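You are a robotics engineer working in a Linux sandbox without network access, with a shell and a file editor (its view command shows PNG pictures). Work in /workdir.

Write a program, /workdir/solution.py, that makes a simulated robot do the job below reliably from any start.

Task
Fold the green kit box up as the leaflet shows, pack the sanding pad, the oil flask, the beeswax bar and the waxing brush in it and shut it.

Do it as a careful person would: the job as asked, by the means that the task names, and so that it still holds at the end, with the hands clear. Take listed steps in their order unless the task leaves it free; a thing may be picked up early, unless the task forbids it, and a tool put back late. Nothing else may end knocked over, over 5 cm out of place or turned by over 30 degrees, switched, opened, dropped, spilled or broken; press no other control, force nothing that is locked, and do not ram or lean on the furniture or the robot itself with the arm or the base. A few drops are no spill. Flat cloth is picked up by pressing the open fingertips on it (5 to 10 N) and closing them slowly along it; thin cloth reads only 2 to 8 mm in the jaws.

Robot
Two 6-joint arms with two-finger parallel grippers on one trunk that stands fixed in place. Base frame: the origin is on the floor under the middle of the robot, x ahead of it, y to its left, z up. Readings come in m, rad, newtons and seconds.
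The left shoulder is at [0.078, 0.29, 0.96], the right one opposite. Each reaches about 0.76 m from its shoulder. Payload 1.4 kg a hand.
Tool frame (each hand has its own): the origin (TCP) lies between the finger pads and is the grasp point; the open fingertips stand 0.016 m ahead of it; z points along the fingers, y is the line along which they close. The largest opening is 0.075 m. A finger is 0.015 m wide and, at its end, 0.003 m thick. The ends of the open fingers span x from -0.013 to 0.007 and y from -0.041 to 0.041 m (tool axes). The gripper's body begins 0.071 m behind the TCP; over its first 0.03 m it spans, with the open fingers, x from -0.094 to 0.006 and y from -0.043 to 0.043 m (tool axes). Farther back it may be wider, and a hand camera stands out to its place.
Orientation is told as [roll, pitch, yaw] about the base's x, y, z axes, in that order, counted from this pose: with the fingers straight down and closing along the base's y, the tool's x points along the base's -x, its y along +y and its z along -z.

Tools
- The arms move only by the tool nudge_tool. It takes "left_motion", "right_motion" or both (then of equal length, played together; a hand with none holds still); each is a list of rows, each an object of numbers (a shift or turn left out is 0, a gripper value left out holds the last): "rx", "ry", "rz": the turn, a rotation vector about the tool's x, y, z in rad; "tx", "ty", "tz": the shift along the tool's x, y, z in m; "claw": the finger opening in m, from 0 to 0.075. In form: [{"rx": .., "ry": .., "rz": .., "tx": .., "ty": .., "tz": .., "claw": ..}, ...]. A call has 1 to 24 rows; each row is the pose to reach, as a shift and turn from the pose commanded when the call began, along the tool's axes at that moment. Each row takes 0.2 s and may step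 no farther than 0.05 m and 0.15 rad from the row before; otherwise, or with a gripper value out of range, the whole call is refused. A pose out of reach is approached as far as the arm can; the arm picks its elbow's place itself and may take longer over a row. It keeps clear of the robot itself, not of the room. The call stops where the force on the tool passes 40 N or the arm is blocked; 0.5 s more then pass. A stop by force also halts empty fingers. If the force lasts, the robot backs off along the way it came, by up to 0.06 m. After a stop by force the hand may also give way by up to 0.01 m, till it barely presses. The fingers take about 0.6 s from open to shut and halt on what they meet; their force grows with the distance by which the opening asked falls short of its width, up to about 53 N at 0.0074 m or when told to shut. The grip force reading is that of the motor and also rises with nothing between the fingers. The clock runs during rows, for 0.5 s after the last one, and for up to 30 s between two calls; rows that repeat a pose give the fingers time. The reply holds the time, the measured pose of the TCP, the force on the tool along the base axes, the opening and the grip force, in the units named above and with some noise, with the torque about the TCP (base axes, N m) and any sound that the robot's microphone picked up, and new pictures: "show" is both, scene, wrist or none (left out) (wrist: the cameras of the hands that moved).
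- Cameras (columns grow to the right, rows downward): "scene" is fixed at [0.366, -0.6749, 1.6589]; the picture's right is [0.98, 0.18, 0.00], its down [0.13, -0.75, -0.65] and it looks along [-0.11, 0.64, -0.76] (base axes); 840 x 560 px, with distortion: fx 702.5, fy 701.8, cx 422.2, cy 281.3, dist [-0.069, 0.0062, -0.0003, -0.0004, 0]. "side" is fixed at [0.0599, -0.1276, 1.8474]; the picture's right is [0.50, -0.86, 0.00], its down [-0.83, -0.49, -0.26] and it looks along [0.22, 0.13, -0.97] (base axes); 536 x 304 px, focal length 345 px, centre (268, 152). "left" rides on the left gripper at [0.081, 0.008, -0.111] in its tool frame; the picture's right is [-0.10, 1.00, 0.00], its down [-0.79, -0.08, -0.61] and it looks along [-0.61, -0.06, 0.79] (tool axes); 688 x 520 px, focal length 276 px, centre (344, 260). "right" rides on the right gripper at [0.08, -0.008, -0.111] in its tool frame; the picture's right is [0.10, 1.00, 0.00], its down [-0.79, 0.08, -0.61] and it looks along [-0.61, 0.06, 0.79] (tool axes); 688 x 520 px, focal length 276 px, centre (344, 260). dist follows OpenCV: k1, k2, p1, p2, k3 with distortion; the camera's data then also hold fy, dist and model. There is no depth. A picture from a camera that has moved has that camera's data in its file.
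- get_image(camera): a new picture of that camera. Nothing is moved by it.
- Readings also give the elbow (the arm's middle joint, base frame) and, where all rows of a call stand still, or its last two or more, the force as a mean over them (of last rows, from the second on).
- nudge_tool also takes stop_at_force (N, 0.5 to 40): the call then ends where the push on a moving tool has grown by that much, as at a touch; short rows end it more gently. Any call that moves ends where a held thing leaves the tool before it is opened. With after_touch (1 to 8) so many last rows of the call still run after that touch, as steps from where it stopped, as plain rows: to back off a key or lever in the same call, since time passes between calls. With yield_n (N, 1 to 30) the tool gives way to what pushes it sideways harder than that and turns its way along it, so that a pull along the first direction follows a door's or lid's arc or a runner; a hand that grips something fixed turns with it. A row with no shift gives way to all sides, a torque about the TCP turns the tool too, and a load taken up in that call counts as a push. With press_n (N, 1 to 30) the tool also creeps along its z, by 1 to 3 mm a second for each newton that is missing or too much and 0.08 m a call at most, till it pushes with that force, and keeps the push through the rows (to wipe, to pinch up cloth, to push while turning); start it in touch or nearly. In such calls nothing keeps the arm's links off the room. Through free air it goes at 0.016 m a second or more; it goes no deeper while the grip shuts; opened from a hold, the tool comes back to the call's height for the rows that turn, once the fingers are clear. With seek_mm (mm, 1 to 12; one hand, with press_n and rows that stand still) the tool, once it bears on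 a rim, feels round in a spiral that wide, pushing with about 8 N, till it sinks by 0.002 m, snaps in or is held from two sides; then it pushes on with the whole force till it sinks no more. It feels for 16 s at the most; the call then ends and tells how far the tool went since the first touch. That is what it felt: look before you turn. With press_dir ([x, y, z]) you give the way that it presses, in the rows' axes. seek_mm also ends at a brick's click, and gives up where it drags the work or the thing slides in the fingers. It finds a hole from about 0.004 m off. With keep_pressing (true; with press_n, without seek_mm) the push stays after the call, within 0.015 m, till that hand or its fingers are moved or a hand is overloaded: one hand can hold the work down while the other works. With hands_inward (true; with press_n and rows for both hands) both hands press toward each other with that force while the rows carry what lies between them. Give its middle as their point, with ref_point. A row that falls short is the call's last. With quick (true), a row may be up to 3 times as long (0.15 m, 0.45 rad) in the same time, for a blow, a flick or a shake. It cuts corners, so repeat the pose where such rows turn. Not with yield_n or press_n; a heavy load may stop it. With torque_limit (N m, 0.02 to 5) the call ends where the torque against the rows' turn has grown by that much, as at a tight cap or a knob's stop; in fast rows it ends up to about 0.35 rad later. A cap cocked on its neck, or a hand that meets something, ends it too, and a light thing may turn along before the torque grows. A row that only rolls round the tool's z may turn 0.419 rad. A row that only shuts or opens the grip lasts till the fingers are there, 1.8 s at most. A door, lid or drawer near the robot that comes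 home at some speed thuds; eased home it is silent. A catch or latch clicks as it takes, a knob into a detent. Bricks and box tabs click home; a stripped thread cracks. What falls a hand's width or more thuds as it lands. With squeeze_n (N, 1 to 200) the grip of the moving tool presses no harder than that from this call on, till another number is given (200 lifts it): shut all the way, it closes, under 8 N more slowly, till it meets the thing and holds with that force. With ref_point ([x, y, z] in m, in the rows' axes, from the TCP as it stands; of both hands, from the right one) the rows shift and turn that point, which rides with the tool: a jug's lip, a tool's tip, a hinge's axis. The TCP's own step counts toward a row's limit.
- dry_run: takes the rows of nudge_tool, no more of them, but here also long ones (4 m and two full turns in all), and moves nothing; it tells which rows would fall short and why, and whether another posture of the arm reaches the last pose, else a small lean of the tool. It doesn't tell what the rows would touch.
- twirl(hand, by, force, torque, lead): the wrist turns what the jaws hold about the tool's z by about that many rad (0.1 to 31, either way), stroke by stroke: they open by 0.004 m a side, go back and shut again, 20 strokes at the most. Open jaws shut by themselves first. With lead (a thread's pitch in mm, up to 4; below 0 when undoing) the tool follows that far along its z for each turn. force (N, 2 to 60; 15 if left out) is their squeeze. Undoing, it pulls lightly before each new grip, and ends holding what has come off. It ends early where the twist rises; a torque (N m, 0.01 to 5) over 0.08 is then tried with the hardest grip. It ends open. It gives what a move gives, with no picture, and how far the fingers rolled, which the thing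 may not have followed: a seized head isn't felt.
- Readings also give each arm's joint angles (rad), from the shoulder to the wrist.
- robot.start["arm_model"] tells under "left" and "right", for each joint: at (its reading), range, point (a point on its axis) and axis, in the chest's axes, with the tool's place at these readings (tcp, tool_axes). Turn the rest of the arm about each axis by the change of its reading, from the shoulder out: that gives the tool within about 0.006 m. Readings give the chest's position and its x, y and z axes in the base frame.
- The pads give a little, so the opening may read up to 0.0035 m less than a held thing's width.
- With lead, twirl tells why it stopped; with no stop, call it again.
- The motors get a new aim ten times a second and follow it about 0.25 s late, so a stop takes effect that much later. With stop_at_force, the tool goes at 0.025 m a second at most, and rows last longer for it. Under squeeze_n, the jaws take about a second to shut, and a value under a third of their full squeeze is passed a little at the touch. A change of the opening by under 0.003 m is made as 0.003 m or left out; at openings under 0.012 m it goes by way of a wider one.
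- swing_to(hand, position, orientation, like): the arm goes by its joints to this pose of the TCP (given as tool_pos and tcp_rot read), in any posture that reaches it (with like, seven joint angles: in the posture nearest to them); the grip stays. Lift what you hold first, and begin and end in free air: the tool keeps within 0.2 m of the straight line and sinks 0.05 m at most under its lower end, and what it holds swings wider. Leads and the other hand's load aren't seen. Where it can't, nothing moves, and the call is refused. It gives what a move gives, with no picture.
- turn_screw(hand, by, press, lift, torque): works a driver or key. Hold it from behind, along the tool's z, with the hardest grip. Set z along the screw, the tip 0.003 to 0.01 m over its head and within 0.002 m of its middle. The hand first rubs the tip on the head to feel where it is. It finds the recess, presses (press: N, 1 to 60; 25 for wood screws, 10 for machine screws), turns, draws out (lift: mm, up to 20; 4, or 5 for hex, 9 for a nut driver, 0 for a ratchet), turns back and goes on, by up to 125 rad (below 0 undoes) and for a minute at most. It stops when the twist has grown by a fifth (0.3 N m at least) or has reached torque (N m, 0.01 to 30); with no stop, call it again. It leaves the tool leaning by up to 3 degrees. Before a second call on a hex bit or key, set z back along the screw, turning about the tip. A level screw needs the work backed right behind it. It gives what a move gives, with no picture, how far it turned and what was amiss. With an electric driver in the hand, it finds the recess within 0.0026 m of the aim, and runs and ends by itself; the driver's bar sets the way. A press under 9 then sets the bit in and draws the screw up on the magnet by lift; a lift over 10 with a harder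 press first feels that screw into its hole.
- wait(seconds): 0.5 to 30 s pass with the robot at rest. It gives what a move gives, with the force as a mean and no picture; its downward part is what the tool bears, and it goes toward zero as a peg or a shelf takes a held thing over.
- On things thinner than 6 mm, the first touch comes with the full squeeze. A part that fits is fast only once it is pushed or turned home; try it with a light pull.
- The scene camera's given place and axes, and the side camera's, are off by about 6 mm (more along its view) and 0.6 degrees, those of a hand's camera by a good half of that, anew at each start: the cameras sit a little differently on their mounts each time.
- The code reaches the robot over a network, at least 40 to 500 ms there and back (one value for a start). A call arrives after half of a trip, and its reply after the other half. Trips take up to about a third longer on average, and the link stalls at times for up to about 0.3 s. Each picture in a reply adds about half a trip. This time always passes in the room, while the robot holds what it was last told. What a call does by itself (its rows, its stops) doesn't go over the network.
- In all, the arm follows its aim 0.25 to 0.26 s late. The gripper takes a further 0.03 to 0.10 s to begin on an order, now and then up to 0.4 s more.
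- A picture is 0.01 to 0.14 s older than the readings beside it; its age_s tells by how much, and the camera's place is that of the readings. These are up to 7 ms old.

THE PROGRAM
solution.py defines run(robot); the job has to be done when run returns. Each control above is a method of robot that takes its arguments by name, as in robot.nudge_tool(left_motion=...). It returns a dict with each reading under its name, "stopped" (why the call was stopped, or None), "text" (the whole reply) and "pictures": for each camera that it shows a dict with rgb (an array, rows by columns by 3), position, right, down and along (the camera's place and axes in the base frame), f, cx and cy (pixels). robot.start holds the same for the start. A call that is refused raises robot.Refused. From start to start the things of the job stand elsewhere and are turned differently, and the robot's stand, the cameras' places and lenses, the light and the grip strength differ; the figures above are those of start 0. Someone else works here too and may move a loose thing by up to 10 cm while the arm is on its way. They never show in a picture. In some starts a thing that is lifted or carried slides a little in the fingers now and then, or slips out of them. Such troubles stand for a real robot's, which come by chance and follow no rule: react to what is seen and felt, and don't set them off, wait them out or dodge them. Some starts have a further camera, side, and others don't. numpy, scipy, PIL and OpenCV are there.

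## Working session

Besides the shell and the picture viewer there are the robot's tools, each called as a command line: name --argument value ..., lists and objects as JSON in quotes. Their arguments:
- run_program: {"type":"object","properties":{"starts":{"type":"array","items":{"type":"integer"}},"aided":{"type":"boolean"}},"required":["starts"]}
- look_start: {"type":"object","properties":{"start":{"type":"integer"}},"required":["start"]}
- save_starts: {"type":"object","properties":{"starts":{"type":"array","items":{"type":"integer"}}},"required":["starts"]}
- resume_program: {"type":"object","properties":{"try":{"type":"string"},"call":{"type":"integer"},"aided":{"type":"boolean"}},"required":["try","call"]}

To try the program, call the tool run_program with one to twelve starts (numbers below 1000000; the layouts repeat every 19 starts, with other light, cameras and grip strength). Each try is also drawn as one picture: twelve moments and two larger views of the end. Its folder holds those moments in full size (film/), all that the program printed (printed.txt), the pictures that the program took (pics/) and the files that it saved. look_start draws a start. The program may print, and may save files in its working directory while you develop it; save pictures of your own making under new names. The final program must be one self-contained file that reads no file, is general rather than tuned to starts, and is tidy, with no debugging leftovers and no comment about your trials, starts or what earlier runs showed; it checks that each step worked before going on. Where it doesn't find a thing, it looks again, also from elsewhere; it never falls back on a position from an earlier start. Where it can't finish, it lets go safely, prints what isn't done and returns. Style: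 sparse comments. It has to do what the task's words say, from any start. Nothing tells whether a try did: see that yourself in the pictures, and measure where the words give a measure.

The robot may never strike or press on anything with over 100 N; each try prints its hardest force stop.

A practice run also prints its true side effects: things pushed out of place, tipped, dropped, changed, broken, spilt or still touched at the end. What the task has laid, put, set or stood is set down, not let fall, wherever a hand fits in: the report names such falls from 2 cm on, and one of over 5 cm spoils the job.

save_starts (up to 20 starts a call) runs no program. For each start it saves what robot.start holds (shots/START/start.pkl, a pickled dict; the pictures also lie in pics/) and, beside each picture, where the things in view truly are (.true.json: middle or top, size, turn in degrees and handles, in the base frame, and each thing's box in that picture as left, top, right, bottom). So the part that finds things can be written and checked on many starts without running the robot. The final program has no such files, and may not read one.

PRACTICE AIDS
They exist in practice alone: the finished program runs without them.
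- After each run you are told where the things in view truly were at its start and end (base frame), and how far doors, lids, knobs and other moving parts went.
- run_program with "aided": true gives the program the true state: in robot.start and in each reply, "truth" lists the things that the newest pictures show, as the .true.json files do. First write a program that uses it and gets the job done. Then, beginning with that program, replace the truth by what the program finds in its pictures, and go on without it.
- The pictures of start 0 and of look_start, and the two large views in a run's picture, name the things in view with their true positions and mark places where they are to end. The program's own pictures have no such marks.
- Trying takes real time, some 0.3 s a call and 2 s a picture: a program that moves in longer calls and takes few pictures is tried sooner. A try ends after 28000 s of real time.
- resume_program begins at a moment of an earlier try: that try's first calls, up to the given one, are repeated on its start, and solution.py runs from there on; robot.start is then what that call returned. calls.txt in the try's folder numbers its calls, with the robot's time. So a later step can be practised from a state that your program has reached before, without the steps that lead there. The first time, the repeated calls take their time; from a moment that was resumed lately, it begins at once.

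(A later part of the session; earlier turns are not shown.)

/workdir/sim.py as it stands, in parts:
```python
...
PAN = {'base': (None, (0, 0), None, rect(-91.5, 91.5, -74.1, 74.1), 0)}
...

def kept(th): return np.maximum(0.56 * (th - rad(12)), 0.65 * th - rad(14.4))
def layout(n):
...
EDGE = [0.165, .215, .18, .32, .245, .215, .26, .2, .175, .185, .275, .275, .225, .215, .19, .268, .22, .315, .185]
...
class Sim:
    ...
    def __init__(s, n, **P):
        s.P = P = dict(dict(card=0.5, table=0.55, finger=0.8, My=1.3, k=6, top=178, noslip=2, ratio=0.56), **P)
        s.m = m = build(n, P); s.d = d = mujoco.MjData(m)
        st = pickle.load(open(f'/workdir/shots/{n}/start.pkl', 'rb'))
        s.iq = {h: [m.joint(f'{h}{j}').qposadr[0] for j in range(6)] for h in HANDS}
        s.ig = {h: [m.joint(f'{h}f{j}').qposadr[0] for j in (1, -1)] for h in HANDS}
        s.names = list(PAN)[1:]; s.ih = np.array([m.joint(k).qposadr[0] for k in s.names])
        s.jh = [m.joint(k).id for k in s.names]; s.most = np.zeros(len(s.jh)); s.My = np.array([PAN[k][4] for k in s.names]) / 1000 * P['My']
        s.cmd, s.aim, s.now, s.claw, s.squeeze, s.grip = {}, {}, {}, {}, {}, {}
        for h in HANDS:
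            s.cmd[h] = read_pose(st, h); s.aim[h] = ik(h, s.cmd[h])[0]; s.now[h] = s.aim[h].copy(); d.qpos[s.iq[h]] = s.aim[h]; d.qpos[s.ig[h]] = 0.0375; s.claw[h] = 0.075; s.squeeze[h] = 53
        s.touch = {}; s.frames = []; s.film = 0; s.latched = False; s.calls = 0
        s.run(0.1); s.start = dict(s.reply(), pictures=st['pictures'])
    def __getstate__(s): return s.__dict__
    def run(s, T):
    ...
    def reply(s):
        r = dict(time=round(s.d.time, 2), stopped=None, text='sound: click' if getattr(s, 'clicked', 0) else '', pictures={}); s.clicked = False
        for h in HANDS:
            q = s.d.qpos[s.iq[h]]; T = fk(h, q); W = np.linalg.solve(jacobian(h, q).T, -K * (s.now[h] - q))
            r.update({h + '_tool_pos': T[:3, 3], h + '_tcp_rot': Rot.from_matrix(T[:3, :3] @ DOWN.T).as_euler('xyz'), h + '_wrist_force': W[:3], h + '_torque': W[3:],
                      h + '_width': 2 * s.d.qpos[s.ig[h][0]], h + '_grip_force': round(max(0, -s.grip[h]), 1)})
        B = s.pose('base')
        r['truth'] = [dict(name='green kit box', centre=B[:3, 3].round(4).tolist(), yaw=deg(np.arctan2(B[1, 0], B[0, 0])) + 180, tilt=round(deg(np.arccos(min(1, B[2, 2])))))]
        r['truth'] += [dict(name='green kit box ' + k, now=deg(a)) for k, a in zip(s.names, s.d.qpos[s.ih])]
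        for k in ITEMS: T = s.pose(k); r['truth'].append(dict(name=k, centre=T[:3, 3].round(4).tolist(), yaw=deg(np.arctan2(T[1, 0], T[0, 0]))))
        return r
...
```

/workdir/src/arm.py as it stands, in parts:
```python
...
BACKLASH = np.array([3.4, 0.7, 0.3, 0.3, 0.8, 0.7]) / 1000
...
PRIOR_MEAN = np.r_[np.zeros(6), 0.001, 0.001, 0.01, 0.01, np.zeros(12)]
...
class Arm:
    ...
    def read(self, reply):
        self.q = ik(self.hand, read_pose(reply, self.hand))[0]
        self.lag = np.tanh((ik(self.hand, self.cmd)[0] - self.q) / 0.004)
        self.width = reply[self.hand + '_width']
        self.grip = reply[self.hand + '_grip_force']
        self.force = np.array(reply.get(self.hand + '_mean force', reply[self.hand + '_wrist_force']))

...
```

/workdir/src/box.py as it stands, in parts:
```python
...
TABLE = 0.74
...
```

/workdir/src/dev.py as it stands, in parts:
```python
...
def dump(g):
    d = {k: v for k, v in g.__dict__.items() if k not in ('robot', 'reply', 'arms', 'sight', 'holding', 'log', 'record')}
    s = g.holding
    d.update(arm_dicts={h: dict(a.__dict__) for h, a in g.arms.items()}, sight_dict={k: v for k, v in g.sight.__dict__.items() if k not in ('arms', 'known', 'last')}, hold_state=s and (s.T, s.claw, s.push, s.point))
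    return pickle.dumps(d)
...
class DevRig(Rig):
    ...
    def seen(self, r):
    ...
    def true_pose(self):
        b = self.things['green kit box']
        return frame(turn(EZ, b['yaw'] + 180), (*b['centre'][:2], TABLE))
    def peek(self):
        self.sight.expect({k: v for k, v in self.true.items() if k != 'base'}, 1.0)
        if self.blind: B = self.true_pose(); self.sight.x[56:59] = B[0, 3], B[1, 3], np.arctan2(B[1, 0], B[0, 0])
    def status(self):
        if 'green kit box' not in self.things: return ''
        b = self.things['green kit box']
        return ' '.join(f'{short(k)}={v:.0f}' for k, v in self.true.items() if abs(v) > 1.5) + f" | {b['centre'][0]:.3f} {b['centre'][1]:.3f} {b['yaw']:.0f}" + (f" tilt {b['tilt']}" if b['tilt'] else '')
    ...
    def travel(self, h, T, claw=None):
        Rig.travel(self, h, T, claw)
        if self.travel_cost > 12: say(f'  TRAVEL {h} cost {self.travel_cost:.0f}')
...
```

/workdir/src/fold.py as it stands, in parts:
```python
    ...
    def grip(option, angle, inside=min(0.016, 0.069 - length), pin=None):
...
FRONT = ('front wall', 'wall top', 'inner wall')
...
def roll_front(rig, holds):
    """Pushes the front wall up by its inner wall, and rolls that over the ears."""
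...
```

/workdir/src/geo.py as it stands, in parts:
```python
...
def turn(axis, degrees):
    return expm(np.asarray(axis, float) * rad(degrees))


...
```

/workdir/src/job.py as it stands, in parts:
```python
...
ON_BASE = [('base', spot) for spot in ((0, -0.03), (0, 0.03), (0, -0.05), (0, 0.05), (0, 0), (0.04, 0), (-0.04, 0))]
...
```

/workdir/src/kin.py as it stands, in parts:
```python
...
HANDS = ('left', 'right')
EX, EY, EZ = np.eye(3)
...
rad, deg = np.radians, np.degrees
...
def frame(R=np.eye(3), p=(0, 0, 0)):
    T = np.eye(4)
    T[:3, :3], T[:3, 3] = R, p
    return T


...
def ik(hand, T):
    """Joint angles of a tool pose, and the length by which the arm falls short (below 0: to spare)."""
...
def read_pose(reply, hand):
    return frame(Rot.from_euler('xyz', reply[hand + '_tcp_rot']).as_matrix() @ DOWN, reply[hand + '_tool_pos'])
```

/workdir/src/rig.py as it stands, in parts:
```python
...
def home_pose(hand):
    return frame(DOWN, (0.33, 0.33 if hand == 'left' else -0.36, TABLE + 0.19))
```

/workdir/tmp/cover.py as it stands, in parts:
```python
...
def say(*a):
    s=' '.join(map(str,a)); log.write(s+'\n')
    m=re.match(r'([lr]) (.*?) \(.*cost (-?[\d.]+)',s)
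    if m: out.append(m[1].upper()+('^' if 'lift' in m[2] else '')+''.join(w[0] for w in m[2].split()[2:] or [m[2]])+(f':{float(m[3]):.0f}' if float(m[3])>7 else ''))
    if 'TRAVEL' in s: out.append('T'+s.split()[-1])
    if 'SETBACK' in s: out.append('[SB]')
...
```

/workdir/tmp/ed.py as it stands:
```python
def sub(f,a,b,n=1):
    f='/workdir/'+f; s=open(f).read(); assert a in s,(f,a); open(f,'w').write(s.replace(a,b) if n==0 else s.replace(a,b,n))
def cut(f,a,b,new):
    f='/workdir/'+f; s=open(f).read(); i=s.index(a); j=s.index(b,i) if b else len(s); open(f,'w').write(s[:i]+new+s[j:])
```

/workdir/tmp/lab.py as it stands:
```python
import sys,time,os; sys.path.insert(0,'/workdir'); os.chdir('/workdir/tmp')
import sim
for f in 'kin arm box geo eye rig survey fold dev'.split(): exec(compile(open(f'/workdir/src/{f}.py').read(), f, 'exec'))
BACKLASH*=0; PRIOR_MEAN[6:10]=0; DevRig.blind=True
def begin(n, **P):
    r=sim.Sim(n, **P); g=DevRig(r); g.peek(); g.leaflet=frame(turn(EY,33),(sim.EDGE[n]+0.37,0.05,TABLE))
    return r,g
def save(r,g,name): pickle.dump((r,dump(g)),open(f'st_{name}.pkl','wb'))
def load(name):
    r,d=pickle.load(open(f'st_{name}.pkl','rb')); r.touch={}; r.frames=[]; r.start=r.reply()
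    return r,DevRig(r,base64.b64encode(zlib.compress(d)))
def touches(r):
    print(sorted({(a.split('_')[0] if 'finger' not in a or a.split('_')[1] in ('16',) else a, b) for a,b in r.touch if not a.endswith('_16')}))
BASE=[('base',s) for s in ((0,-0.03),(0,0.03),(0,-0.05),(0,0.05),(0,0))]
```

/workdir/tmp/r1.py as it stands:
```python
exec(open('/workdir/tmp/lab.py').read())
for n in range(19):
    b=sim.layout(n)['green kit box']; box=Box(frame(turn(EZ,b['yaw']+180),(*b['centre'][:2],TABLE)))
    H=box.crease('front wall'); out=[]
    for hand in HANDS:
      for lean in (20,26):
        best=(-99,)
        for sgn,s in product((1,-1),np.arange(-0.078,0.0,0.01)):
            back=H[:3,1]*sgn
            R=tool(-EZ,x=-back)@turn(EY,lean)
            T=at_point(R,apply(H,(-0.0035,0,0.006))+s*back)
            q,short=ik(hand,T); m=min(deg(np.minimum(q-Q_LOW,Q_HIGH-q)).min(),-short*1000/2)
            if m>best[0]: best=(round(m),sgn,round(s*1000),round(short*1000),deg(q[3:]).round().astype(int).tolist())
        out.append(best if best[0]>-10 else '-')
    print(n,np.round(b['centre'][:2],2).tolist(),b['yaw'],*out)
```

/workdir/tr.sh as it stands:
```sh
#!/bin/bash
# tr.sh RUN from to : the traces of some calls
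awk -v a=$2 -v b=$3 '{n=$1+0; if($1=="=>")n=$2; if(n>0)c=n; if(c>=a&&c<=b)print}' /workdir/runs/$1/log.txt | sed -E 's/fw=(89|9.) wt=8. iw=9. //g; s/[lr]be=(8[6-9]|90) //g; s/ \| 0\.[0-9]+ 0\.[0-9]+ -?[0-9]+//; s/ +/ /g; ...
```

```bash
cd /workdir; ./tr.sh 040_start12 268 305 190; echo; ./tr.sh 040_start14 292 330 190
```

```text
 268 l err [-4.4 1.1 -2.1] load [0.3 -0.1 0.9] w 0/-1 g 45 wt=5 iw=9 ls=78 lfe=85 rs=73 rfe=86
 269 l err [-1.4 -2.1 -1.6] load [-0.1 0.5 1.6] w 0/-1 g 45 wt=5 iw=9 ls=78 lfe=85 rs=73 rfe=86
 270 l err [-0. 0.6 -1.2] load [0.2 0.2 0.9] w 0/0 g 45 wt=5 iw=9 ls=78 lfe=85 rs=73 rfe=86
 271 l fw:2 iw:20 err [-0.2 -0.7 1.4] load [0.6 -1.3 0.1] w 0/0 g 46 fw=3 wt=9 iw=14 ls=78 lfe=85 rs=73 rfe=86
 272 l fw:4 wt:4 iw:25 err [-0.1 -1.3 1. ] load [0.4 -2.7 0.3] w 0/0 g 45 fw=4 wt=12 iw=18 ls=78 lfe=85 rs=73 rfe=86
 273 l fw:6 wt:6 iw:30 err [-0.4 -0.9 -2.1] load [0.1 -4.1 1.1] w 0/0 g 46 fw=5 wt=15 iw=22 ls=78 lfe=85 rs=73 rfe=86
 274 l fw:9 wt:7 iw:34 err [-0.3 -3.4 0.7] load [0.4 -4.2 1. ] w 0/0 g 46 fw=9 wt=18 iw=25 ls=78 lfe=85 rs=73 rfe=86
 275 l fw:11 wt:9 iw:39 err [-0.3 -2.1 0.9] load [0.7 -3.9 -0. ] w 0/0 g 45 fw=13 wt=19 iw=26 ls=78 lfe=85 rs=73 rfe=86
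 276 l fw:13 wt:11 iw:44 err [-0.1 0.3 -0.1] load [1. -4. -0.1] w 0/0 g 45 fw=14 wt=21 iw=29 ls=78 lfe=85 rs=73 rfe=86
 277 l fw:19 wt:12 iw:46 err [0.1 0.4 -0.1] load [0.9 -3.9 -0.4] w 0/0 g 44 fw=20 wt=23 iw=30 ls=78 lfe=85 rs=73 rfe=86
 278 l fw:27 wt:12 iw:46 err [-0.1 2.2 -3.2] load [0.6 -3.8 0.2] w 0/0 g 45 fw=24 wt=25 iw=31 ls=78 lfe=85 rs=73 rfe=86
 279 l fw:35 wt:13 iw:47 err [-0.1 1.1 -1.2] load [0.8 -3.5 -0.5] w 0/0 g 45 fw=34 wt=25 iw=30 ls=78 lfe=85 rs=73 rfe=86
 280 l fw:43 wt:13 iw:47 err [0.1 1. -1.1] load [0.8 -3. -0.8] w 6/5 g 0 fw=45 wt=24 iw=29 ls=78 lfe=85 rs=73 rfe=86
 281 l fw:52 wt:13 iw:47 err [0.6 2.5 -0.9] load [0.6 -2.7 -1.3] w 20/20 g 0 fw=54 wt=23 iw=27 ls=78 lfe=85 rs=73 rfe=86
 282 l fw:60 wt:13 iw:47 err [0.5 1.6 -0.1] load [0.5 -2. -1.3] w 35/34 g 0 fw=66 wt=21 iw=25 ls=78 lfe=85 rs=73 rfe=86
 283 l fw:68 wt:14 iw:48 err [-0. 0. -0.5] load [0.2 -1. -2.4] w 49/49 g 0 fw=76 wt=20 iw=24 ls=78 lfe=86 rs=73 rfe=86
 284 l fw:77 wt:14 iw:48 err [-0.2 2.8 -1.8] load [0.6 -0.9 -2.7] w 58/58 g 0 fw=85 wt=18 iw=22 ls=78 lfe=88 rs=73 rfe=88
 285 l fw:83 wt:15 iw:49 err [-0.5 4.1 -4.1] load [0.1 -1.2 -3.2] w 47/46 g 0 fw=93 wt=19 iw=22 ls=78 lfe=103 rs=73 rfe=99
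 286 l fw:86 wt:19 iw:50 err [-0.5 4.8 -1.2] load [0. -1.8 -3.3] w 49/50 g 0 fw=95 wt=22 iw=25 ls=77 lfe=114 rs=73 rfe=106
 287 l fw:88 wt:24 iw:53 err [-0.6 4.7 0.6] load [0.4 -2.6 -3.9] w 52/53 g 0 fw=96 wt=26 iw=28 ls=76 lfe=122 rs=73 rfe=113
 288 l fw:89 wt:29 iw:56 err [-0.5 0.2 1.1] load [1. -2.2 -3. ] w 55/55 g 0 fw=100 wt=30 iw=29 ls=70 lfe=130 rs=71 rfe=133
 289 l fw:89 wt:34 iw:59 err [-0.5 -2.6 2.7] load [0.9 -1.8 -4.1] w 55/55 g 0 fw=102 wt=36 iw=29 ls=69 lfe=138 rs=70 rfe=140
 290 l fw:90 wt:39 iw:63 err [-0.5 -3.4 7.1] load [1. -2.3 -8.3] w 52/52 g 0 fw=103 wt=37 iw=30 ls=70 lfe=140 rs=69 rfe=141
 291 l fw:90 wt:44 iw:66 err [-0.3 -4.6 11.5] load [1.7 -2.2 -12.1] w 48/48 g 0 fw=104 wt=38 iw=30 ls=68 lfe=144 rs=70 rfe=144
 292 l fw:90 wt:50 iw:69 err [-0.5 -6.6 16.2] load [2.5 -2.2 -18.4] w 45/44 g 0 fw=104 wt=38 iw=30 ls=69 lfe=146 rs=70 rfe=145
 293 l fw:90 wt:55 iw:72 err [-0.4 -8.7 21.2] load [3. -0.8 -20.9] w 41/41 g 1 fw=104 wt=39 iw=30 ls=70 lfe=146 rs=70 rfe=146
 294 l fw:90 wt:61 iw:75 err [-0.4 -11.6 25.6] load [3.5 0.5 -22.4] w 37/37 g 2 fw=104 wt=40 iw=31 ls=70 lfe=148 rs=71 rfe=148
 295 l fw:90 wt:67 iw:78 err [-0.1 -13.6 29.4] load [4. 1.4 -24. ] w 33/32 g 6 fw=104 wt=41 iw=31 ls=69 lfe=148 rs=71 rfe=149
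 296 l fw:90 wt:73 iw:81 err [0.2 -14.2 30.6] load [4. 2.1 -23.1] w 27/27 g 2 fw=105 wt=46 iw=30 ls=69 lfe=152 rs=69 rfe=152
 297 l fw:90 wt:78 iw:84 err [-0.2 -18.2 31.8] load [4.3 3. -23.4] w 24/23 g 3 fw=106 wt=49 iw=28 ls=67 lfe=155 rs=67 rfe=155
 298 l fw:90 wt:84 iw:87 err [-0.2 -21.4 32.9] load [4.4 4.3 -23.4] w 20/19 g 6 fw=107 wt=54 iw=25 ls=66 lfe=157 rs=66 rfe=157
SETBACK the left hand did not go where it was told
 SWING left None
 SWING right None

 292 l err [0.7 -0.5 -0.1] load [-0.1 0.5 1.4] w 0/-1 g 39 wt=2 iw=10 ls=75 lfe=86 rs=74 rfe=86
 293 l err [-0.2 -2.4 -0.5] load [-0. 0.8 2.2] w 0/-1 g 39 wt=2 iw=10 ls=75 lfe=86 rs=74 rfe=86
 294 l err [0.2 4.5 -0.8] load [0.1 -0.3 0.2] w 0/0 g 39 wt=2 iw=10 ls=75 lfe=86 rs=74 rfe=86
 295 l fw:2 iw:18 err [-0.7 2. 0.9] load [-0.4 -1.9 0.9] w 0/0 g 39 wt=6 iw=15 ls=75 lfe=86 rs=74 rfe=86
 296 l fw:4 wt:4 iw:23 err [-0.7 0.5 0.2] load [0.1 -3.6 0.5] w 0/0 g 39 fw=2 wt=10 iw=20 ls=75 lfe=86 rs=74 rfe=86
 297 l fw:6 wt:5 iw:28 err [-0.4 -1.4 1.4] load [0.4 -4.8 0.6] w 0/0 g 39 fw=5 wt=13 iw=26 ls=75 lfe=86 rs=74 rfe=86
 298 l fw:8 wt:7 iw:33 err [-0.6 -3.3 0.6] load [0.4 -4.9 0.9] w 0/0 g 39 fw=7 wt=15 iw=29 ls=75 lfe=86 rs=74 rfe=86
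 299 l fw:11 wt:9 iw:38 err [-0.5 -2.1 0.1] load [0.4 -4.5 1.1] w 0/0 g 39 fw=10 wt=16 iw=30 ls=75 lfe=86 rs=74 rfe=86
 300 l fw:13 wt:11 iw:43 err [-0.3 -1.4 0.5] load [0.3 -4.2 1.1] w 0/0 g 39 fw=12 wt=19 iw=35 ls=75 lfe=86 rs=74 rfe=86
 301 l fw:17 wt:12 iw:46 err [-0.2 -2. -0.5] load [-0.1 -3.5 1.2] w 0/0 g 39 fw=14 wt=21 iw=41 ls=75 lfe=86 rs=74 rfe=86
 302 l fw:25 wt:12 iw:46 err [-0.5 1.5 -3.4] load [0.2 -3.5 1.2] w 0/0 g 38 fw=19 wt=22 iw=43 ls=75 lfe=86 rs=74 rfe=86
 303 l fw:34 wt:13 iw:47 err [-0.3 1.5 -1.9] load [0.1 -3.1 0.8] w 0/0 g 39 fw=28 wt=22 iw=42 ls=75 lfe=86 rs=74 rfe=86
 304 l fw:42 wt:13 iw:47 err [0. 1.8 -1.7] load [-0.1 -2.8 0.2] w 2/3 g 0 fw=38 wt=22 iw=42 ls=75 lfe=86 rs=74 rfe=86
 305 l fw:50 wt:13 iw:47 err [0.2 2. -0.8] load [-0. -2.4 -0.4] w 18/17 g 0 fw=48 wt=21 iw=41 ls=75 lfe=86 rs=74 rfe=86
 306 l fw:59 wt:13 iw:47 err [0.4 1.9 0. ] load [-0.1 -1.8 -0.6] w 32/32 g 0 fw=57 wt=21 iw=40 ls=75 lfe=86 rs=74 rfe=86
 307 l fw:67 wt:14 iw:48 err [0.4 -0.1 -0.3] load [-0.1 -0.7 -1. ] w 47/47 g 0 fw=67 wt=21 iw=40 ls=75 lfe=86 rs=74 rfe=86
 308 l fw:75 wt:14 iw:48 err [-0. -0.8 0.3] load [-0.2 0.3 -1.5] w 58/58 g 0 fw=75 wt=20 iw=40 ls=75 lfe=86 rs=74 rfe=86
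 309 l fw:83 wt:15 iw:48 err [-0.3 3.3 -1.4] load [-0.2 -0.3 -2.3] w 46/46 g 0 fw=82 wt=21 iw=40 ls=75 lfe=87 rs=74 rfe=87
 310 l fw:86 wt:19 iw:50 err [-0.2 1.7 0.9] load [0.3 -0.6 -3.2] w 50/49 g 0 fw=90 wt=20 iw=39 ls=75 lfe=95 rs=74 rfe=95
 311 l fw:88 wt:23 iw:52 err [-0.3 -0.1 0.5] load [0.2 -0.1 -3. ] w 53/52 g 0 fw=93 wt=22 iw=44 ls=76 lfe=102 rs=76 rfe=102
 312 l fw:89 wt:28 iw:56 err [-0.1 0.4 3.2] load [0.4 -0.8 -4.9] w 56/55 g 0 fw=94 wt=23 iw=46 ls=76 lfe=104 rs=76 rfe=104
 313 l fw:89 wt:33 iw:59 err [-0.4 1.2 7.1] load [0.7 -2.3 -7.8] w 56/55 g 1 fw=94 wt=22 iw=50 ls=76 lfe=105 rs=76 rfe=105
 314 l fw:90 wt:38 iw:62 err [-0.6 0.3 9.9] load [1.1 -4.4 -14.2] w 52/52 g 0 fw=94 wt=21 iw=57 ls=77 lfe=106 rs=77 rfe=106
 315 l fw:90 wt:43 iw:66 err [-0.1 -0.2 13.5] load [2.1 -5.7 -20.8] w 48/48 g 0 fw=94 wt=20 iw=61 ls=77 lfe=106 rs=77 rfe=106
 316 l fw:90 wt:49 iw:69 err [-0.2 -1.3 17.1] load [2.8 -4.7 -22. ] w 45/45 g 1 fw=94 wt=19 iw=66 ls=78 lfe=107 rs=78 rfe=106
 317 l fw:90 wt:55 iw:72 err [-0.3 -2.7 20.7] load [2.8 -3.9 -24. ] w 43/41 g 7 fw=93 wt=16 iw=73 ls=78 lfe=106 rs=78 rfe=106
 318 l fw:90 wt:61 iw:75 err [0.1 -3.7 24.9] load [3.3 -3.2 -25.7] w 40/37 g 15 fw=93 wt=12 iw=79 ls=79 lfe=105 rs=79 rfe=105
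 319 l fw:90 wt:67 iw:78 err [0.5 -3.4 28.8] load [3.6 -2.9 -27.4] w 34/33 g 7 fw=93 wt=15 iw=77 ls=80 lfe=106 rs=80 rfe=106
 320 l fw:90 wt:73 iw:81 err [0.4 -5.6 31.5] load [3.7 -2. -28.9] w 33/27 g 29 fw=93 wt=11 iw=84 ls=80 lfe=105 rs=80 rfe=105
 321 l fw:90 wt:78 iw:84 err [0.5 -8. 33.9] load [3.8 -0.8 -29.8] w 31/23 g 45 fw=92 wt=8 iw=89 ls=81 lfe=104 rs=81 rfe=104
 322 l fw:90 wt:84 iw:87 err [0.5 -9.7 35.4] load [3.9 0.6 -28.9] w 29/20 g 48 fw=92 wt=6 iw=96 ls=82 lfe=102 rs=82 rfe=102
 323 l fw:90 wt:90 iw:90 err [0.7 -12. 36.4] load [4.2 1.9 -28.3] w 25/16 g 50 fw=92 wt=7 iw=99 ls=83 lfe=101 rs=83 rfe=101
 324 l fw:90 wt:90 iw:90 err [0.7 -4.8 33.1] load [3.9 0.8 -25.7] w 14/16 g 39 fw=90 wt=19 iw=118 ls=84 lfe=90 rs=85 rfe=90
MARK rolled 324 t 574.0 fw=90 wt=19 iw=118 ls=84 lfe=90 rs=85 rfe=90
SETBACK the left hand did not go where it was told
 SWING left None
 SWING right None
```

```bash
cd /workdir; ./tr.sh 040_start9 376 425 190; echo;  ./tr.sh 040_start12 358 390 190
```

```text
 376 r err [-3.8 -1.8 -2.2] load [0.2 -0.4 0.3] w 0/-1 g 40 fw=55 iw=39 ls=75 lfe=88 rs=76 rfe=87
 holder right tip err [-6.3 -6.4 -5.2] load [-0.4 -0.4 -18.4] F [-3.4 -2.8 24.6]
l fold the front wall ((0, -15, 0, 0, 28, 22), ('base', (0, -0.03), -117, 38, 90)) cost 1.9 reach 0.0 {'box': -6}
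 379 look left 0.50 [0. -0. -0.] pose [-8.6 -3.7] 0.6 fw:60/55 ls:70/75
 381 look scene side 0.82 pose [-8.5 -3.6] 0.6 fw:60/55 ls:70/75
 382 l err [2.1 0.6 -0.4] load [0.2 -0.1 -0.2] w 0/-1 g 45 fw=55 iw=39 ls=75 lfe=88 rs=76 rfe=87
 383 l err [-1. -0.7 -1. ] load [-0.3 0.8 1.1] w 0/-1 g 45 fw=55 iw=39 ls=75 lfe=88 rs=76 rfe=87
 384 l err [-2.7 -0.2 -0.2] load [0.4 0.4 0.8] w 0/-1 g 45 fw=55 iw=39 ls=75 lfe=88 rs=76 rfe=87
 385 l err [0.3 0.5 0.7] load [0.3 0.1 0. ] w 0/0 g 45 fw=58 iw=39 ls=75 lfe=88 rs=76 rfe=87
 386 l fw:64 wt:3 iw:38 err [0.7 1.4 -0.3] load [0.1 0.1 0.6] w 10/9 g 0 fw=64 wt=2 iw=40 ls=75 lfe=88 rs=76 rfe=87
 387 l fw:68 wt:6 iw:40 err [-0.4 0.4 0.8] load [0.5 -0.2 0.7] w 23/23 g 0 fw=70 wt=2 iw=41 ls=75 lfe=88 rs=76 rfe=87
 388 l fw:72 wt:8 iw:43 err [-1.3 -3.2 1.8] load [0.6 0.3 0.6] w 38/38 g 0 fw=74 wt=3 iw=45 ls=75 lfe=88 rs=76 rfe=87
 389 l fw:76 wt:10 iw:45 err [-0.8 0.3 1.5] load [0.3 -0.5 -1.5] w 52/52 g 0 fw=78 wt=4 iw=48 ls=75 lfe=88 rs=76 rfe=87
 390 l fw:80 wt:13 iw:47 err [0.3 0.9 -0.4] load [0.2 0.1 -0.8] w 44/44 g 0 fw=84 wt=4 iw=50 ls=75 lfe=88 rs=76 rfe=88
 391 l fw:84 wt:16 iw:49 err [0.6 -1.1 0.9] load [0.4 0.2 -0.7] w 47/47 g 0 fw=89 wt=5 iw=51 ls=75 lfe=89 rs=76 rfe=89
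 392 l fw:87 wt:20 iw:51 err [0.7 0.1 2.1] load [0.4 -0. -0.9] w 50/50 g 1 fw=90 wt=5 iw=57 ls=76 lfe=92 rs=76 rfe=91
 393 l fw:88 wt:25 iw:53 err [0.5 -0.1 3. ] load [0.2 -0.1 -1.4] w 53/53 g 0 fw=91 wt=6 iw=63 ls=76 lfe=93 rs=76 rfe=92
 394 l fw:89 wt:29 iw:57 err [1. 0.4 -1.6] load [-0.1 0.1 -7.4] w 56/55 g 2 fw=91 wt=6 iw=76 ls=77 lfe=93 rs=77 rfe=91
 395 l fw:89 wt:34 iw:60 err [0.5 1.1 -0.5] load [-0.1 -0.3 -7.9] w 56/54 g 0 fw=91 wt=7 iw=82 ls=78 lfe=94 rs=78 rfe=92
 396 l fw:90 wt:39 iw:63 err [0.8 0.1 3.7] load [0.3 -1.2 -10.9] w 51/51 g 1 fw=91 wt=9 iw=84 ls=78 lfe=94 rs=78 rfe=92
 397 l fw:90 wt:44 iw:66 err [0.5 0.9 5.4] load [0.9 -1.9 -12.7] w 48/47 g 2 fw=91 wt=8 iw=91 ls=79 lfe=93 rs=79 rfe=91
 398 l fw:90 wt:50 iw:69 err [0.5 0.6 6.2] load [1. -2.1 -14.3] w 45/44 g 3 fw=91 wt=8 iw=98 ls=80 lfe=92 rs=80 rfe=91
 399 l fw:90 wt:56 iw:72 err [1.1 0.3 5.7] load [1.1 -1.7 -13.4] w 41/41 g 4 fw=91 wt=10 iw=105 ls=82 lfe=91 rs=81 rfe=91
 400 l fw:90 wt:62 iw:75 err [0.8 0.5 6.6] load [1. -1.5 -14.3] w 37/36 g 10 fw=90 wt=13 iw=110 ls=82 lfe=90 rs=82 rfe=90
 401 l fw:90 wt:67 iw:78 err [0.8 -0. 7.9] load [1.1 -1.4 -14.9] w 34/32 g 19 fw=90 wt=16 iw=114 ls=83 lfe=90 rs=83 rfe=90
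 402 l fw:90 wt:73 iw:81 err [1. 0.3 9.9] load [1.1 -1.1 -15.8] w 28/27 g 17 fw=90 wt=22 iw=116 ls=84 lfe=90 rs=84 rfe=90
 403 l fw:90 wt:79 iw:84 err [1.1 -0.7 10.5] load [1.4 -0.8 -16.7] w 24/23 g 15 fw=90 wt=29 iw=118 ls=86 lfe=90 rs=86 rfe=90
 404 l fw:90 wt:84 iw:87 err [1.3 0.3 7.4] load [1.1 -0.4 -14.6] w 16/19 g 40 fw=90 wt=41 iw=126 ls=87 lfe=90 rs=87 rfe=90
 STOPPED stopped in row 1 (left hand): the held thing left the tool; the commanded pose is now the measured one
 STOP call 405 left rows 1 q [-27.3 49.5 84.5 49.2 -7.1 -28.5] last [-27.9 52. 85.4 47.6 -8.1 -28.8]
 406 l fw:90 wt:90 iw:90 err [-0.1 -0.3 -9.1] load [-0.5 0.4 -1. ] w 16/16 g 3 fw=90 wt=55 iw=121 ls=88 lfe=90 rs=88 rfe=90
 407 l fw:90 wt:90 iw:90 err [0.3 0. -3.4] load [-0.4 1. 4.6] w 9/16 g 38 fw=91 wt=57 iw=122 bw=2 ls=88 lfe=90 rs=88 rfe=90 tilt 2
MARK rolled 407 t 690.4 fw=91 wt=57 iw=122 bw=2 ls=88 lfe=90 rs=88 rfe=90 tilt 2
 409 l fw:0 iw:0 ls:89 lfe:90 rs:89 rfe:90 err [16.9 -2.8 8.9] load [-3.4 -1.8 -2.2] w 17/16 g 3 fw=90 wt=48 iw=120 ls=87 lfe=90 rs=87 rfe=90
 STOPPED stopped in row 1 (left hand): the held thing left the tool; the commanded pose is now the measured one
 STOP call 410 left rows 1 q [-24.9 52.5 82.9 60.9 7.7 -23.9] last [-26.1 54.4 84.4 64. 11.8 -24.2]
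 411 l fw:0 iw:0 ls:89 lfe:90 rs:89 rfe:90 err [8.3 -1.7 5.1] load [-1.8 -1.7 0.2] w 13/12 g 4 fw=90 wt=54 iw=120 ls=88 lfe=90 rs=88 rfe=90
 412 l fw:0 iw:0 ls:89 lfe:90 rs:89 rfe:90 err [6.4 -0.8 3.5] load [-4.1 -1.9 -3. ] w 13/12 g 4 fw=90 wt=54 iw=120 ls=88 lfe=90 rs=88 rfe=90
 413 l fw:0 iw:0 ls:89 lfe:90 rs:89 rfe:90 err [6. -1.1 3.4] load [-5.6 -2. -7. ] w 13/12 g 4 fw=90 wt=54 iw=120 ls=88 lfe=90 rs=88 rfe=90
 414 l fw:0 iw:0 ls:89 lfe:90 rs:89 rfe:90 err [5.6 -0.9 3. ] load [-7.2 -2.1 -10.9] w 13/12 g 4 fw=90 wt=55 iw=120 ls=88 lfe=90 rs=88 rfe=90
 415 l fw:0 iw:0 ls:89 lfe:90 rs:89 rfe:90 err [3.9 0. 2.4] load [-8.3 -2.1 -13.5] w 13/12 g 4 fw=90 wt=57 iw=118 ls=88 lfe=90 rs=88 rfe=90
 416 l fw:0 iw:0 ls:89 lfe:90 rs:89 rfe:90 err [3.8 -0.4 2.3] load [-9.2 -2.2 -15.7] w 13/12 g 6 fw=90 wt=63 iw=112 ls=88 lfe=90 rs=88 rfe=90
 417 l fw:0 iw:0 ls:89 lfe:90 rs:89 rfe:90 err [2.3 0.2 1.4] load [-9.9 -2.1 -17. ] w 13/12 g 5 fw=90 wt=69 iw=106 ls=88 lfe=90 rs=88 rfe=90
 418 l fw:0 iw:0 ls:89 lfe:90 rs:89 rfe:90 err [2.2 0.2 1.1] load [-9.7 -2.7 -17.5] w 9/0 g 59 fw=90 wt=71 iw=109 ls=88 lfe=90 rs=88 rfe=90
 SOUND ['heard: click, click']
 419 l fw:0 iw:0 ls:89 lfe:90 rs:89 rfe:90 err [2.2 1.9 1.2] load [-9.7 -2.3 -17.1] w 16/16 g 0 ls=89 lfe=91 rs=89 rfe=91
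=> 425 ls=89 lfe=90 rs=89 rfe=90 || margin 0 pose [-8.3 -3.4] 0.5 wt:85/89 iw:55/91 BADEST
MARK tray 425 t 714.3 ls=89 lfe=90 rs=89 rfe=90

 358 look left 0.88 [1.7 2.9 0.3] pose [-14.9 0.1] 0.7 lfe:84/93 rfe:86/92
 359 l err [-0.7 0.7 -3.7] load [0.2 0.4 1.2] w 16/-1 g 0 fw=63 wt=37 iw=15 ls=76 lfe=93 rs=76 rfe=92
 360 l err [-1.2 -0.5 -1.2] load [0. 0.6 1.2] w 16/-1 g 0 fw=63 wt=37 iw=15 ls=76 lfe=93 rs=76 rfe=92
 361 l err [-2. -0.8 -1. ] load [0.2 0.7 1.5] w 16/-1 g 0 fw=63 wt=37 iw=15 ls=76 lfe=93 rs=76 rfe=92
 362 l wt:37 err [-0.7 0.1 1.3] load [0.6 0.5 0.7] w 16/17 g 0 fw=63 wt=37 iw=15 ls=76 lfe=93 rs=76 rfe=92
 363 l fw:65 wt:31 iw:23 err [2.1 1.2 0.7] load [-0. 0.4 1.1] w 31/31 g 0 fw=66 wt=37 iw=15 ls=76 lfe=93 rs=76 rfe=92
 364 l fw:71 wt:25 iw:32 err [1.6 0.7 3.1] load [-0.2 0.1 0.6] w 46/46 g 0 fw=71 wt=40 iw=15 ls=76 lfe=93 rs=76 rfe=92
 365 l fw:77 wt:19 iw:41 err [-0.1 -1.5 1.9] load [0.3 0.4 0.2] w 58/58 g 0 fw=75 wt=44 iw=16 ls=76 lfe=93 rs=76 rfe=92
 366 l fw:83 wt:15 iw:48 err [-0.5 -0.7 -1.1] load [-0.2 0.5 0.1] w 45/46 g 0 fw=81 wt=47 iw=18 ls=76 lfe=93 rs=76 rfe=92
 367 l fw:86 wt:19 iw:50 err [-0.1 -1. 1.5] load [-0.1 0.6 -0. ] w 49/49 g 1 fw=85 wt=47 iw=18 ls=76 lfe=94 rs=76 rfe=95
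 368 l fw:88 wt:23 iw:52 err [-0.2 -0.3 3.9] load [0.3 0.2 -1. ] w 52/52 g 1 fw=87 wt=48 iw=20 ls=77 lfe=98 rs=76 rfe=99
 369 l fw:89 wt:28 iw:56 err [-0.4 -3.2 4.1] load [0.4 0.7 -1.5] w 56/55 g 0 fw=90 wt=50 iw=23 ls=78 lfe=104 rs=78 rfe=104
 370 l fw:89 wt:33 iw:59 err [-0.6 -3.6 6. ] load [0.8 0.8 -3.1] w 56/55 g 1 fw=93 wt=50 iw=23 ls=80 lfe=109 rs=79 rfe=110
 371 l fw:90 iw:62 err [-0.2 -0.1 8.7] load [1.4 -0.7 -8.9] w 52/52 g 2 fw=93 wt=50 iw=28 ls=80 lfe=110 rs=80 rfe=111
 372 l fw:90 wt:43 iw:66 err [0.2 0.9 12.9] load [2. -1.5 -11.5] w 48/48 g 0 fw=94 wt=47 iw=33 ls=80 lfe=111 rs=80 rfe=111
 373 l fw:90 wt:49 iw:69 err [-0.5 0.3 13.6] load [1.7 -1.6 -19.5] w 46/45 g 4 fw=93 wt=42 iw=45 ls=81 lfe=110 rs=81 rfe=110
 374 l fw:90 wt:55 iw:72 err [-0.2 -0.3 17. ] load [2. -1.5 -21.5] w 43/41 g 11 fw=93 wt=36 iw=56 ls=82 lfe=109 rs=82 rfe=109
 375 l fw:90 wt:61 iw:75 err [0. -1.1 20.3] load [2.8 -1. -21.8] w 40/37 g 17 fw=92 wt=28 iw=70 ls=82 lfe=107 rs=82 rfe=107
 376 l fw:90 wt:67 iw:78 err [0. -1.1 23.4] load [3.4 -0.9 -23.3] w 35/33 g 17 fw=92 wt=19 iw=83 ls=83 lfe=104 rs=83 rfe=105
 377 l fw:90 wt:72 iw:81 err [-0. -1. 25.8] load [3.5 -0.5 -24.2] w 32/28 g 25 fw=91 wt=9 iw=98 ls=84 lfe=101 rs=84 rfe=102
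 378 l fw:90 wt:78 iw:84 err [-2.2 1.6 -12.1] load [0.5 0.2 -5.6] w 24/24 g 2 fw=90 wt=59 iw=105 ls=87 lfe=91 rs=87 rfe=91
 379 l fw:90 wt:84 iw:87 err [-2.5 0.6 -11.5] load [-0.1 0.4 -1.6] w 20/20 g 2 fw=90 wt=59 iw=109 ls=88 lfe=91 rs=88 rfe=91
 380 l fw:90 wt:90 iw:90 err [-3.4 1.3 -8.8] load [-0.6 0.1 2.1] w 15/16 g 3 fw=90 wt=60 iw=117 ls=88 lfe=90 rs=88 rfe=90
 381 l fw:90 wt:90 iw:90 err [-2.6 0.5 -1.9] load [0.2 0.2 6.7] w 10/16 g 37 fw=90 wt=60 iw=120 bw=2 ls=88 lfe=90 rs=88 rfe=90 tilt 2
MARK rolled 381 t 529.2 fw=90 wt=60 iw=120 bw=2 ls=88 lfe=90 rs=88 rfe=90 tilt 2
 STOPPED stopped in row 2 (right hand): the force on the tool passed its limit at 40 N (the readings are from after the stop); the commanded pose is now the measured one
 STOP call 382 left rows 8 q [-15.1 45.7 90.1 44.1 -5.3 -11.5] last [-12.1 52.8 84.3 63. 4. -8.4]
SETBACK stopped in row 2 (right hand): the force on the tool passed its limit at 40 N (the readings are from after the stop); the commanded pose is now the measured one
 SWING left None
 SWING right None
```

```bash
cd /workdir; mkdir -p old/ctx7; cp src/*.py sim.py old/ctx7/; cat tmp/cover.py; python3 - <<'E'
import sys; sys.path.insert(0,'tmp')
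from ed import *
sub('sim.py',"s.My = np.array([PAN[k][4] for k in s.names]) / 1000 * P['My']","""s.My = np.array([PAN[k][4] for k in s.names]) / 1000 * P['My']
        s.My *= np.random.default_rng(P['seed']).uniform(1 - P['spread'], 1 + P['spread'], len(s.My))
        for k, v in P['strength'].items(): s.My[s.names.index(k)] = PAN[k][4] / 1000 * P['My'] * v
        m.dof_frictionloss[m.jnt_dofadr[s.jh]] = 0.11 * s.My; s.My *= 0.89
        m.dof_solimp[m.jnt_dofadr[s.jh], :2] = 0.9999; m.dof_solref[m.jnt_dofadr[s.jh]] = 0.004, 1
        for k in ('wall top', 'inner wall'): m.jnt_range[m.joint(k).id, 1] = rad(120)""")
sub('sim.py',"ratio=0.56)","ratio=0.56, seed=0, spread=0.25, strength={})")
sub('sim.py',"def kept(th): return np.maximum(0.56 * (th - rad(12)), 0.65 * th - rad(14.4))","def kept(th): return (np.maximum(0.56 * (th - rad(12)), 0.65 * th - rad(14.4)) - 0.11 * th) / 0.89")
sub('sim.py',"    def __getstate__(s)","""    def preset(s, most):
        for k, v in most.items():
            i = s.names.index(k); s.most[i] = rad(v); s.m.qpos_spring[s.ih[i]] = kept(rad(v)); s.d.qpos[s.ih[i]] = 0.89 * kept(rad(v)) + 0.11 * rad(v)
        s.run(0.5); s.start = dict(s.reply(), pictures=s.start['pictures'])
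    def __getstate__(s)""")
open('tmp/lab.py','w').write('''import sys,time,os; sys.path.insert(0,'/workdir'); os.chdir('/workdir/tmp')
import sim
for f in 'kin arm box geo eye rig survey fold pack shut job dev'.split():
    if os.path.exists(f'/workdir/src/{f}.py'): exec(compile(open(f'/workdir/src/{f}.py').read(), f, 'exec'))
BACKLASH*=0; PRIOR_MEAN[6:10]=0; DevRig.blind=True
NOISE=dict(shift=0.0); RNG=np.random.default_rng(0)
def _look(g,*c):
    g.seen(g.robot.robot.reply()); B=g.true_pose(); g.sight.x[56:59]=B[0,3],B[1,3],np.arctan2(B[1,0],B[0,0])
    g.sight.x[56:58]+=RNG.normal(0,NOISE['shift'],2); return True
def inspect(g,choices): g.seen(g.robot.robot.reply()); g.peek(); say('=>',g.calls,g.status())
DevRig.look=_look; DevRig.snap=lambda g,*c:None; DevRig.mark=lambda g,n:say('MARK',n,g.status())
def _swing(s,hand,**k): s.cmd[hand]=read_pose({hand+'_tool_pos':k['position'],hand+'_tcp_rot':k['orientation']},hand); s.aim[hand]=ik(hand,s.cmd[hand])[0]; s.run(0.5); return s.reply()
sim.Sim.swing_to=_swing
def begin(n, most={}, **P):
    r=sim.Sim(n, **P); r.preset(most); g=DevRig(r); g.peek(); g.leaflet=frame(turn(EY,33),(sim.EDGE[n]+0.37,0.05,TABLE))
    for h in HANDS: g.travel(h,home_pose(h))
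    return r,g
def save(r,g,name): pickle.dump((r,dump(g)),open(f'st_{name}.pkl','wb'))
def load(name):
    r,d=pickle.load(open(f'st_{name}.pkl','rb')); r.touch={}; r.frames=[]; r.start=r.reply()
    return r,DevRig(r,base64.b64encode(zlib.compress(d)))
def touches(r):
    print(sorted({(a.split('_')[0] if 'finger' not in a or a.split('_')[1] in ('16',) else a, b) for a,b in r.touch if not a.endswith('_16')}))
EARS={'left side':132,'right side':132,'left front ear':157,'right front ear':157}
''')
sub('sim.py',"h + '_grip_force': round(max(0, -s.grip[h]), 1)})","h + '_grip_force': round(max(0, -s.grip[h]), 1), h + '_joint angles': [0] * 7})")
open('tmp/r1.py','w').write('''exec(open('/workdir/tmp/lab.py').read())
n=int(sys.argv[1]); st=list(map(float,sys.argv[2:5]))
r,g=begin(n,{**EARS,'wall top':18,'inner wall':28},strength=dict(zip(FRONT,st))); t=time.time()
say(g.status())
try: roll_front(g,ON_BASE)
except Trouble as e: say('TROUBLE',e)
inspect(g,0); print(time.time()-t, r.d.time, r.latched)
''')
E
cd tmp; python3 r1.py 12 0.85 1 1.15 | cut -c1-190 | sed -E 's/ \| 0\..*//; s/ +/ /g'
```

```text
exec(open('/workdir/tmp/off.py').read()); exec(open('/workdir/src/p1.py').read())
def inspect(rig,choices): pass
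out=[]
def say(*a):
    s=' '.join(map(str,a)); log.write(s+'\n')
    m=re.match(r'([lr]) (.*?) \(.*cost (-?[\d.]+)',s)
    if m: out.append(m[1].upper()+('^' if 'lift' in m[2] else '')+''.join(w[0] for w in m[2].split()[2:] or [m[2]])+(f':{float(m[3]):.0f}' if float(m[3])>7 else ''))
    if 'TRAVEL' in s: out.append('T'+s.split()[-1])
    if 'SETBACK' in s: out.append('[SB]')
first,last=sys.argv[1].split('-')
for n in map(int,sys.argv[2:]):
    log=open(f'/workdir/tmp/cov_{n}.txt','w'); out.clear(); t=time.time()
    names=[a for a,_ in STAGES]
    g=fresh(n) if first=='sides' else restore(DevRig.__new__(DevRig),open(f'/workdir/tmp/cov_{n}_{names[names.index(first)-1]}.pkl','rb').read())
    dry(g); g.verbose=False; g.blind=True; g.held_state=lambda:None; g.errors=lambda:''; g.reply=g.robot.reply()
    def mark(name):
        keep={k:g.__dict__.pop(k) for k in list(g.__dict__) if callable(g.__dict__[k])}
        open(f'/workdir/tmp/cov_{n}_{name}.pkl','wb').write(dump(g)); g.__dict__.update(keep)
    g.mark=mark; g.peek=lambda:None
    try:
        if first=='sides':
            for h in HANDS: g.travel(h,home_pose(h))
        stages(g,first,last)
    except Trouble as e: out.append('!! '+str(e))
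    print(n,f'{time.time()-t:.0f}s',' '.join(out),flush=True)
wt=3 iw=8 ls=63 lfe=79 rs=65 rfe=78
 5 r err [-4.2 0.5 -3.7] load [ 0.1 -0.8 1.4] w -2/-1 g 45 wt=3 iw=8 ls=63 lfe=79 rs=65 rfe=78
 holder right tip err [-2.9 0.3 0. ] load [ 0.9 0.3 -20.6] F [ 1.6 1.3 22.4]
l fold the front wall ((0, -15, 0, 0, 28, 22), ('base', (0, -0.03), -131, 28, 135)) cost 1.2 reach 0.0 {'box': -6}
 9 l err [-1.5 -0.1 -1.6] load [0.1 0.1 0.5] w -2/-1 g 45 wt=3 iw=8 ls=63 lfe=79 rs=65 rfe=78
 10 l err [0.4 1.3 0.7] load [ 0. -0.2 -0.1] w -2/-1 g 45 wt=3 iw=8 ls=63 lfe=79 rs=65 rfe=78
 11 l err [ 0.7 -0.5 0.7] load [-0. -0.1 -0.1] w -2/-1 g 45 wt=3 iw=8 ls=63 lfe=79 rs=65 rfe=78
 12 l err [-0.6 2.3 -1.6] load [ 0.1 -0.5 0.2] w -2/0 g 45 wt=3 iw=8 ls=63 lfe=79 rs=65 rfe=78
 13 l fw:2 iw:13 err [-0.5 2.2 0.2] load [ 0. -2.3 0. ] w -2/0 g 45 fw=5 wt=5 iw=9 ls=63 lfe=79 rs=65 rfe=78
 14 l fw:4 wt:6 iw:19 err [-0.5 1.8 -0.4] load [-0. -4. 0.2] w -2/0 g 45 fw=7 wt=8 iw=13 ls=63 lfe=79 rs=65 rfe=78
 15 l fw:6 wt:7 iw:25 err [-0.6 0.6 1.5] load [ 0.3 -5.5 -0.7] w -2/0 g 45 fw=9 wt=12 iw=17 ls=63 lfe=79 rs=65 rfe=78
 16 l fw:8 wt:8 iw:30 err [-0.5 -2. 1.6] load [ 0.4 -6.3 -1.5] w -2/0 g 44 fw=11 wt=15 iw=21 ls=63 lfe=79 rs=65 rfe=78
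 17 l fw:10 wt:10 iw:36 err [-0.5 -1. 0.8] load [ 0.5 -6.2 -2. ] w -2/0 g 45 fw=14 wt=16 iw=22 ls=63 lfe=79 rs=65 rfe=78
 18 l fw:12 wt:11 iw:41 err [-0.4 0.5 1.5] load [ 0.6 -6.4 -2.9] w -2/0 g 45 fw=15 wt=20 iw=25 ls=63 lfe=79 rs=65 rfe=78
 19 l fw:15 wt:12 iw:46 err [-0.2 -4.5 2.3] load [ 0.7 -5.6 -3.5] w -2/0 g 45 fw=15 wt=34 iw=26 ls=63 lfe=79 rs=65 rfe=78
 20 l fw:24 wt:12 iw:46 err [-0.1 0.2 -3.7] load [ 0.6 -5.3 -2.5] w -2/0 g 45 fw=17 wt=39 iw=26 ls=63 lfe=79 rs=65 rfe=78
 21 l fw:32 wt:13 iw:47 err [-0.1 -0.1 -2. ] load [ 0.6 -4.8 -2.7] w -2/0 g 45 fw=26 wt=40 iw=25 ls=63 lfe=79 rs=65 rfe=78
 22 l fw:41 wt:13 iw:47 err [-0. -1.2 -1.2] load [ 0.6 -4. -2.9] w 0/0 g 0 fw=36 wt=40 iw=25 ls=63 lfe=79 rs=65 rfe=78
 23 l fw:49 wt:13 iw:47 err [-0. 0.6 -1.6] load [ 0.5 -3.4 -3.3] w 15/15 g 0 fw=44 wt=40 iw=25 ls=63 lfe=79 rs=65 rfe=78
 24 l fw:57 wt:13 iw:47 err [-0. -0.5 -0.2] load [ 0.3 -2.6 -4.5] w 30/30 g 0 fw=55 wt=39 iw=23 ls=63 lfe=79 rs=65 rfe=78
 25 l fw:66 wt:14 iw:48 err [0. 0.1 1.2] load [ 0.4 -1.9 -5.2] w 45/45 g 0 fw=64 wt=37 iw=22 ls=63 lfe=79 rs=65 rfe=78
 26 l fw:74 wt:14 iw:48 err [0. 0.5 0.8] load [ 0.4 -1.3 -6. ] w 58/58 g 0 fw=72 wt=39 iw=22 ls=63 lfe=83 rs=65 rfe=82
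 27 l fw:82 wt:14 iw:48 err [ 0.2 2.8 -1.8] load [ 0.4 -1.1 -5.5] w 46/45 g 0 fw=80 wt=39 iw=22 ls=63 lfe=94 rs=65 rfe=93
 28 l fw:86 wt:18 iw:50 err [0.2 2.3 1.4] load [ 0.6 -1.4 -6. ] w 49/49 g 1 fw=86 wt=38 iw=22 ls=64 lfe=102 rs=65 rfe=102
 29 l fw:88 wt:23 iw:52 err [ 0.2 -2.1 3. ] load [ 0.5 -0.8 -7.3] w 52/52 g 1 fw=94 wt=37 iw=22 ls=66 lfe=115 rs=67 rfe=114
 30 l fw:89 wt:28 iw:55 err [ 0.2 -2.3 6.7] load [ 0.9 -1. -9.2] w 55/55 g 2 fw=96 wt=38 iw=23 ls=67 lfe=119 rs=68 rfe=118
 31 l fw:89 wt:33 iw:59 err [ 0.2 -3.1 9.9] load [ 1.2 -1.3 -12.2] w 55/55 g 2 fw=97 wt=40 iw=25 ls=69 lfe=123 rs=70 rfe=121
 32 l fw:89 wt:38 iw:62 err [ 0.3 -4.2 13.6] load [ 1.5 -1.9 -18.1] w 53/52 g 3 fw=97 wt=41 iw=28 ls=70 lfe=126 rs=71 rfe=125
 33 l fw:90 wt:43 iw:65 err [ 0.4 -4.8 19.2] load [ 1.9 -1.5 -19.7] w 49/48 g 2 fw=97 wt=42 iw=28 ls=70 lfe=127 rs=72 rfe=125
 34 l fw:90 wt:49 iw:69 err [ 0.5 -6.4 24.8] load [ 2. -1.2 -22.3] w 46/45 g 5 fw=97 wt=42 iw=29 ls=71 lfe=128 rs=72 rfe=126
 35 l fw:90 wt:55 iw:72 err [ 0.6 -7.9 29.7] load [ 2.3 -0.8 -24. ] w 42/41 g 8 fw=97 wt=42 iw=31 ls=71 lfe=128 rs=72 rfe=127
 36 l fw:90 wt:61 iw:75 err [ 0.7 -10.4 34.7] load [ 2.9 -0.1 -25.9] w 37/37 g 2 fw=97 wt=42 iw=31 ls=72 lfe=129 rs=72 rfe=127
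TROUBLE the left hand did not go where it was told
=> 38 fw=97 wt=43 iw=31 ls=72 lfe=129 rs=73 rfe=128
9.494613647460938 41.30000000000451 False
```

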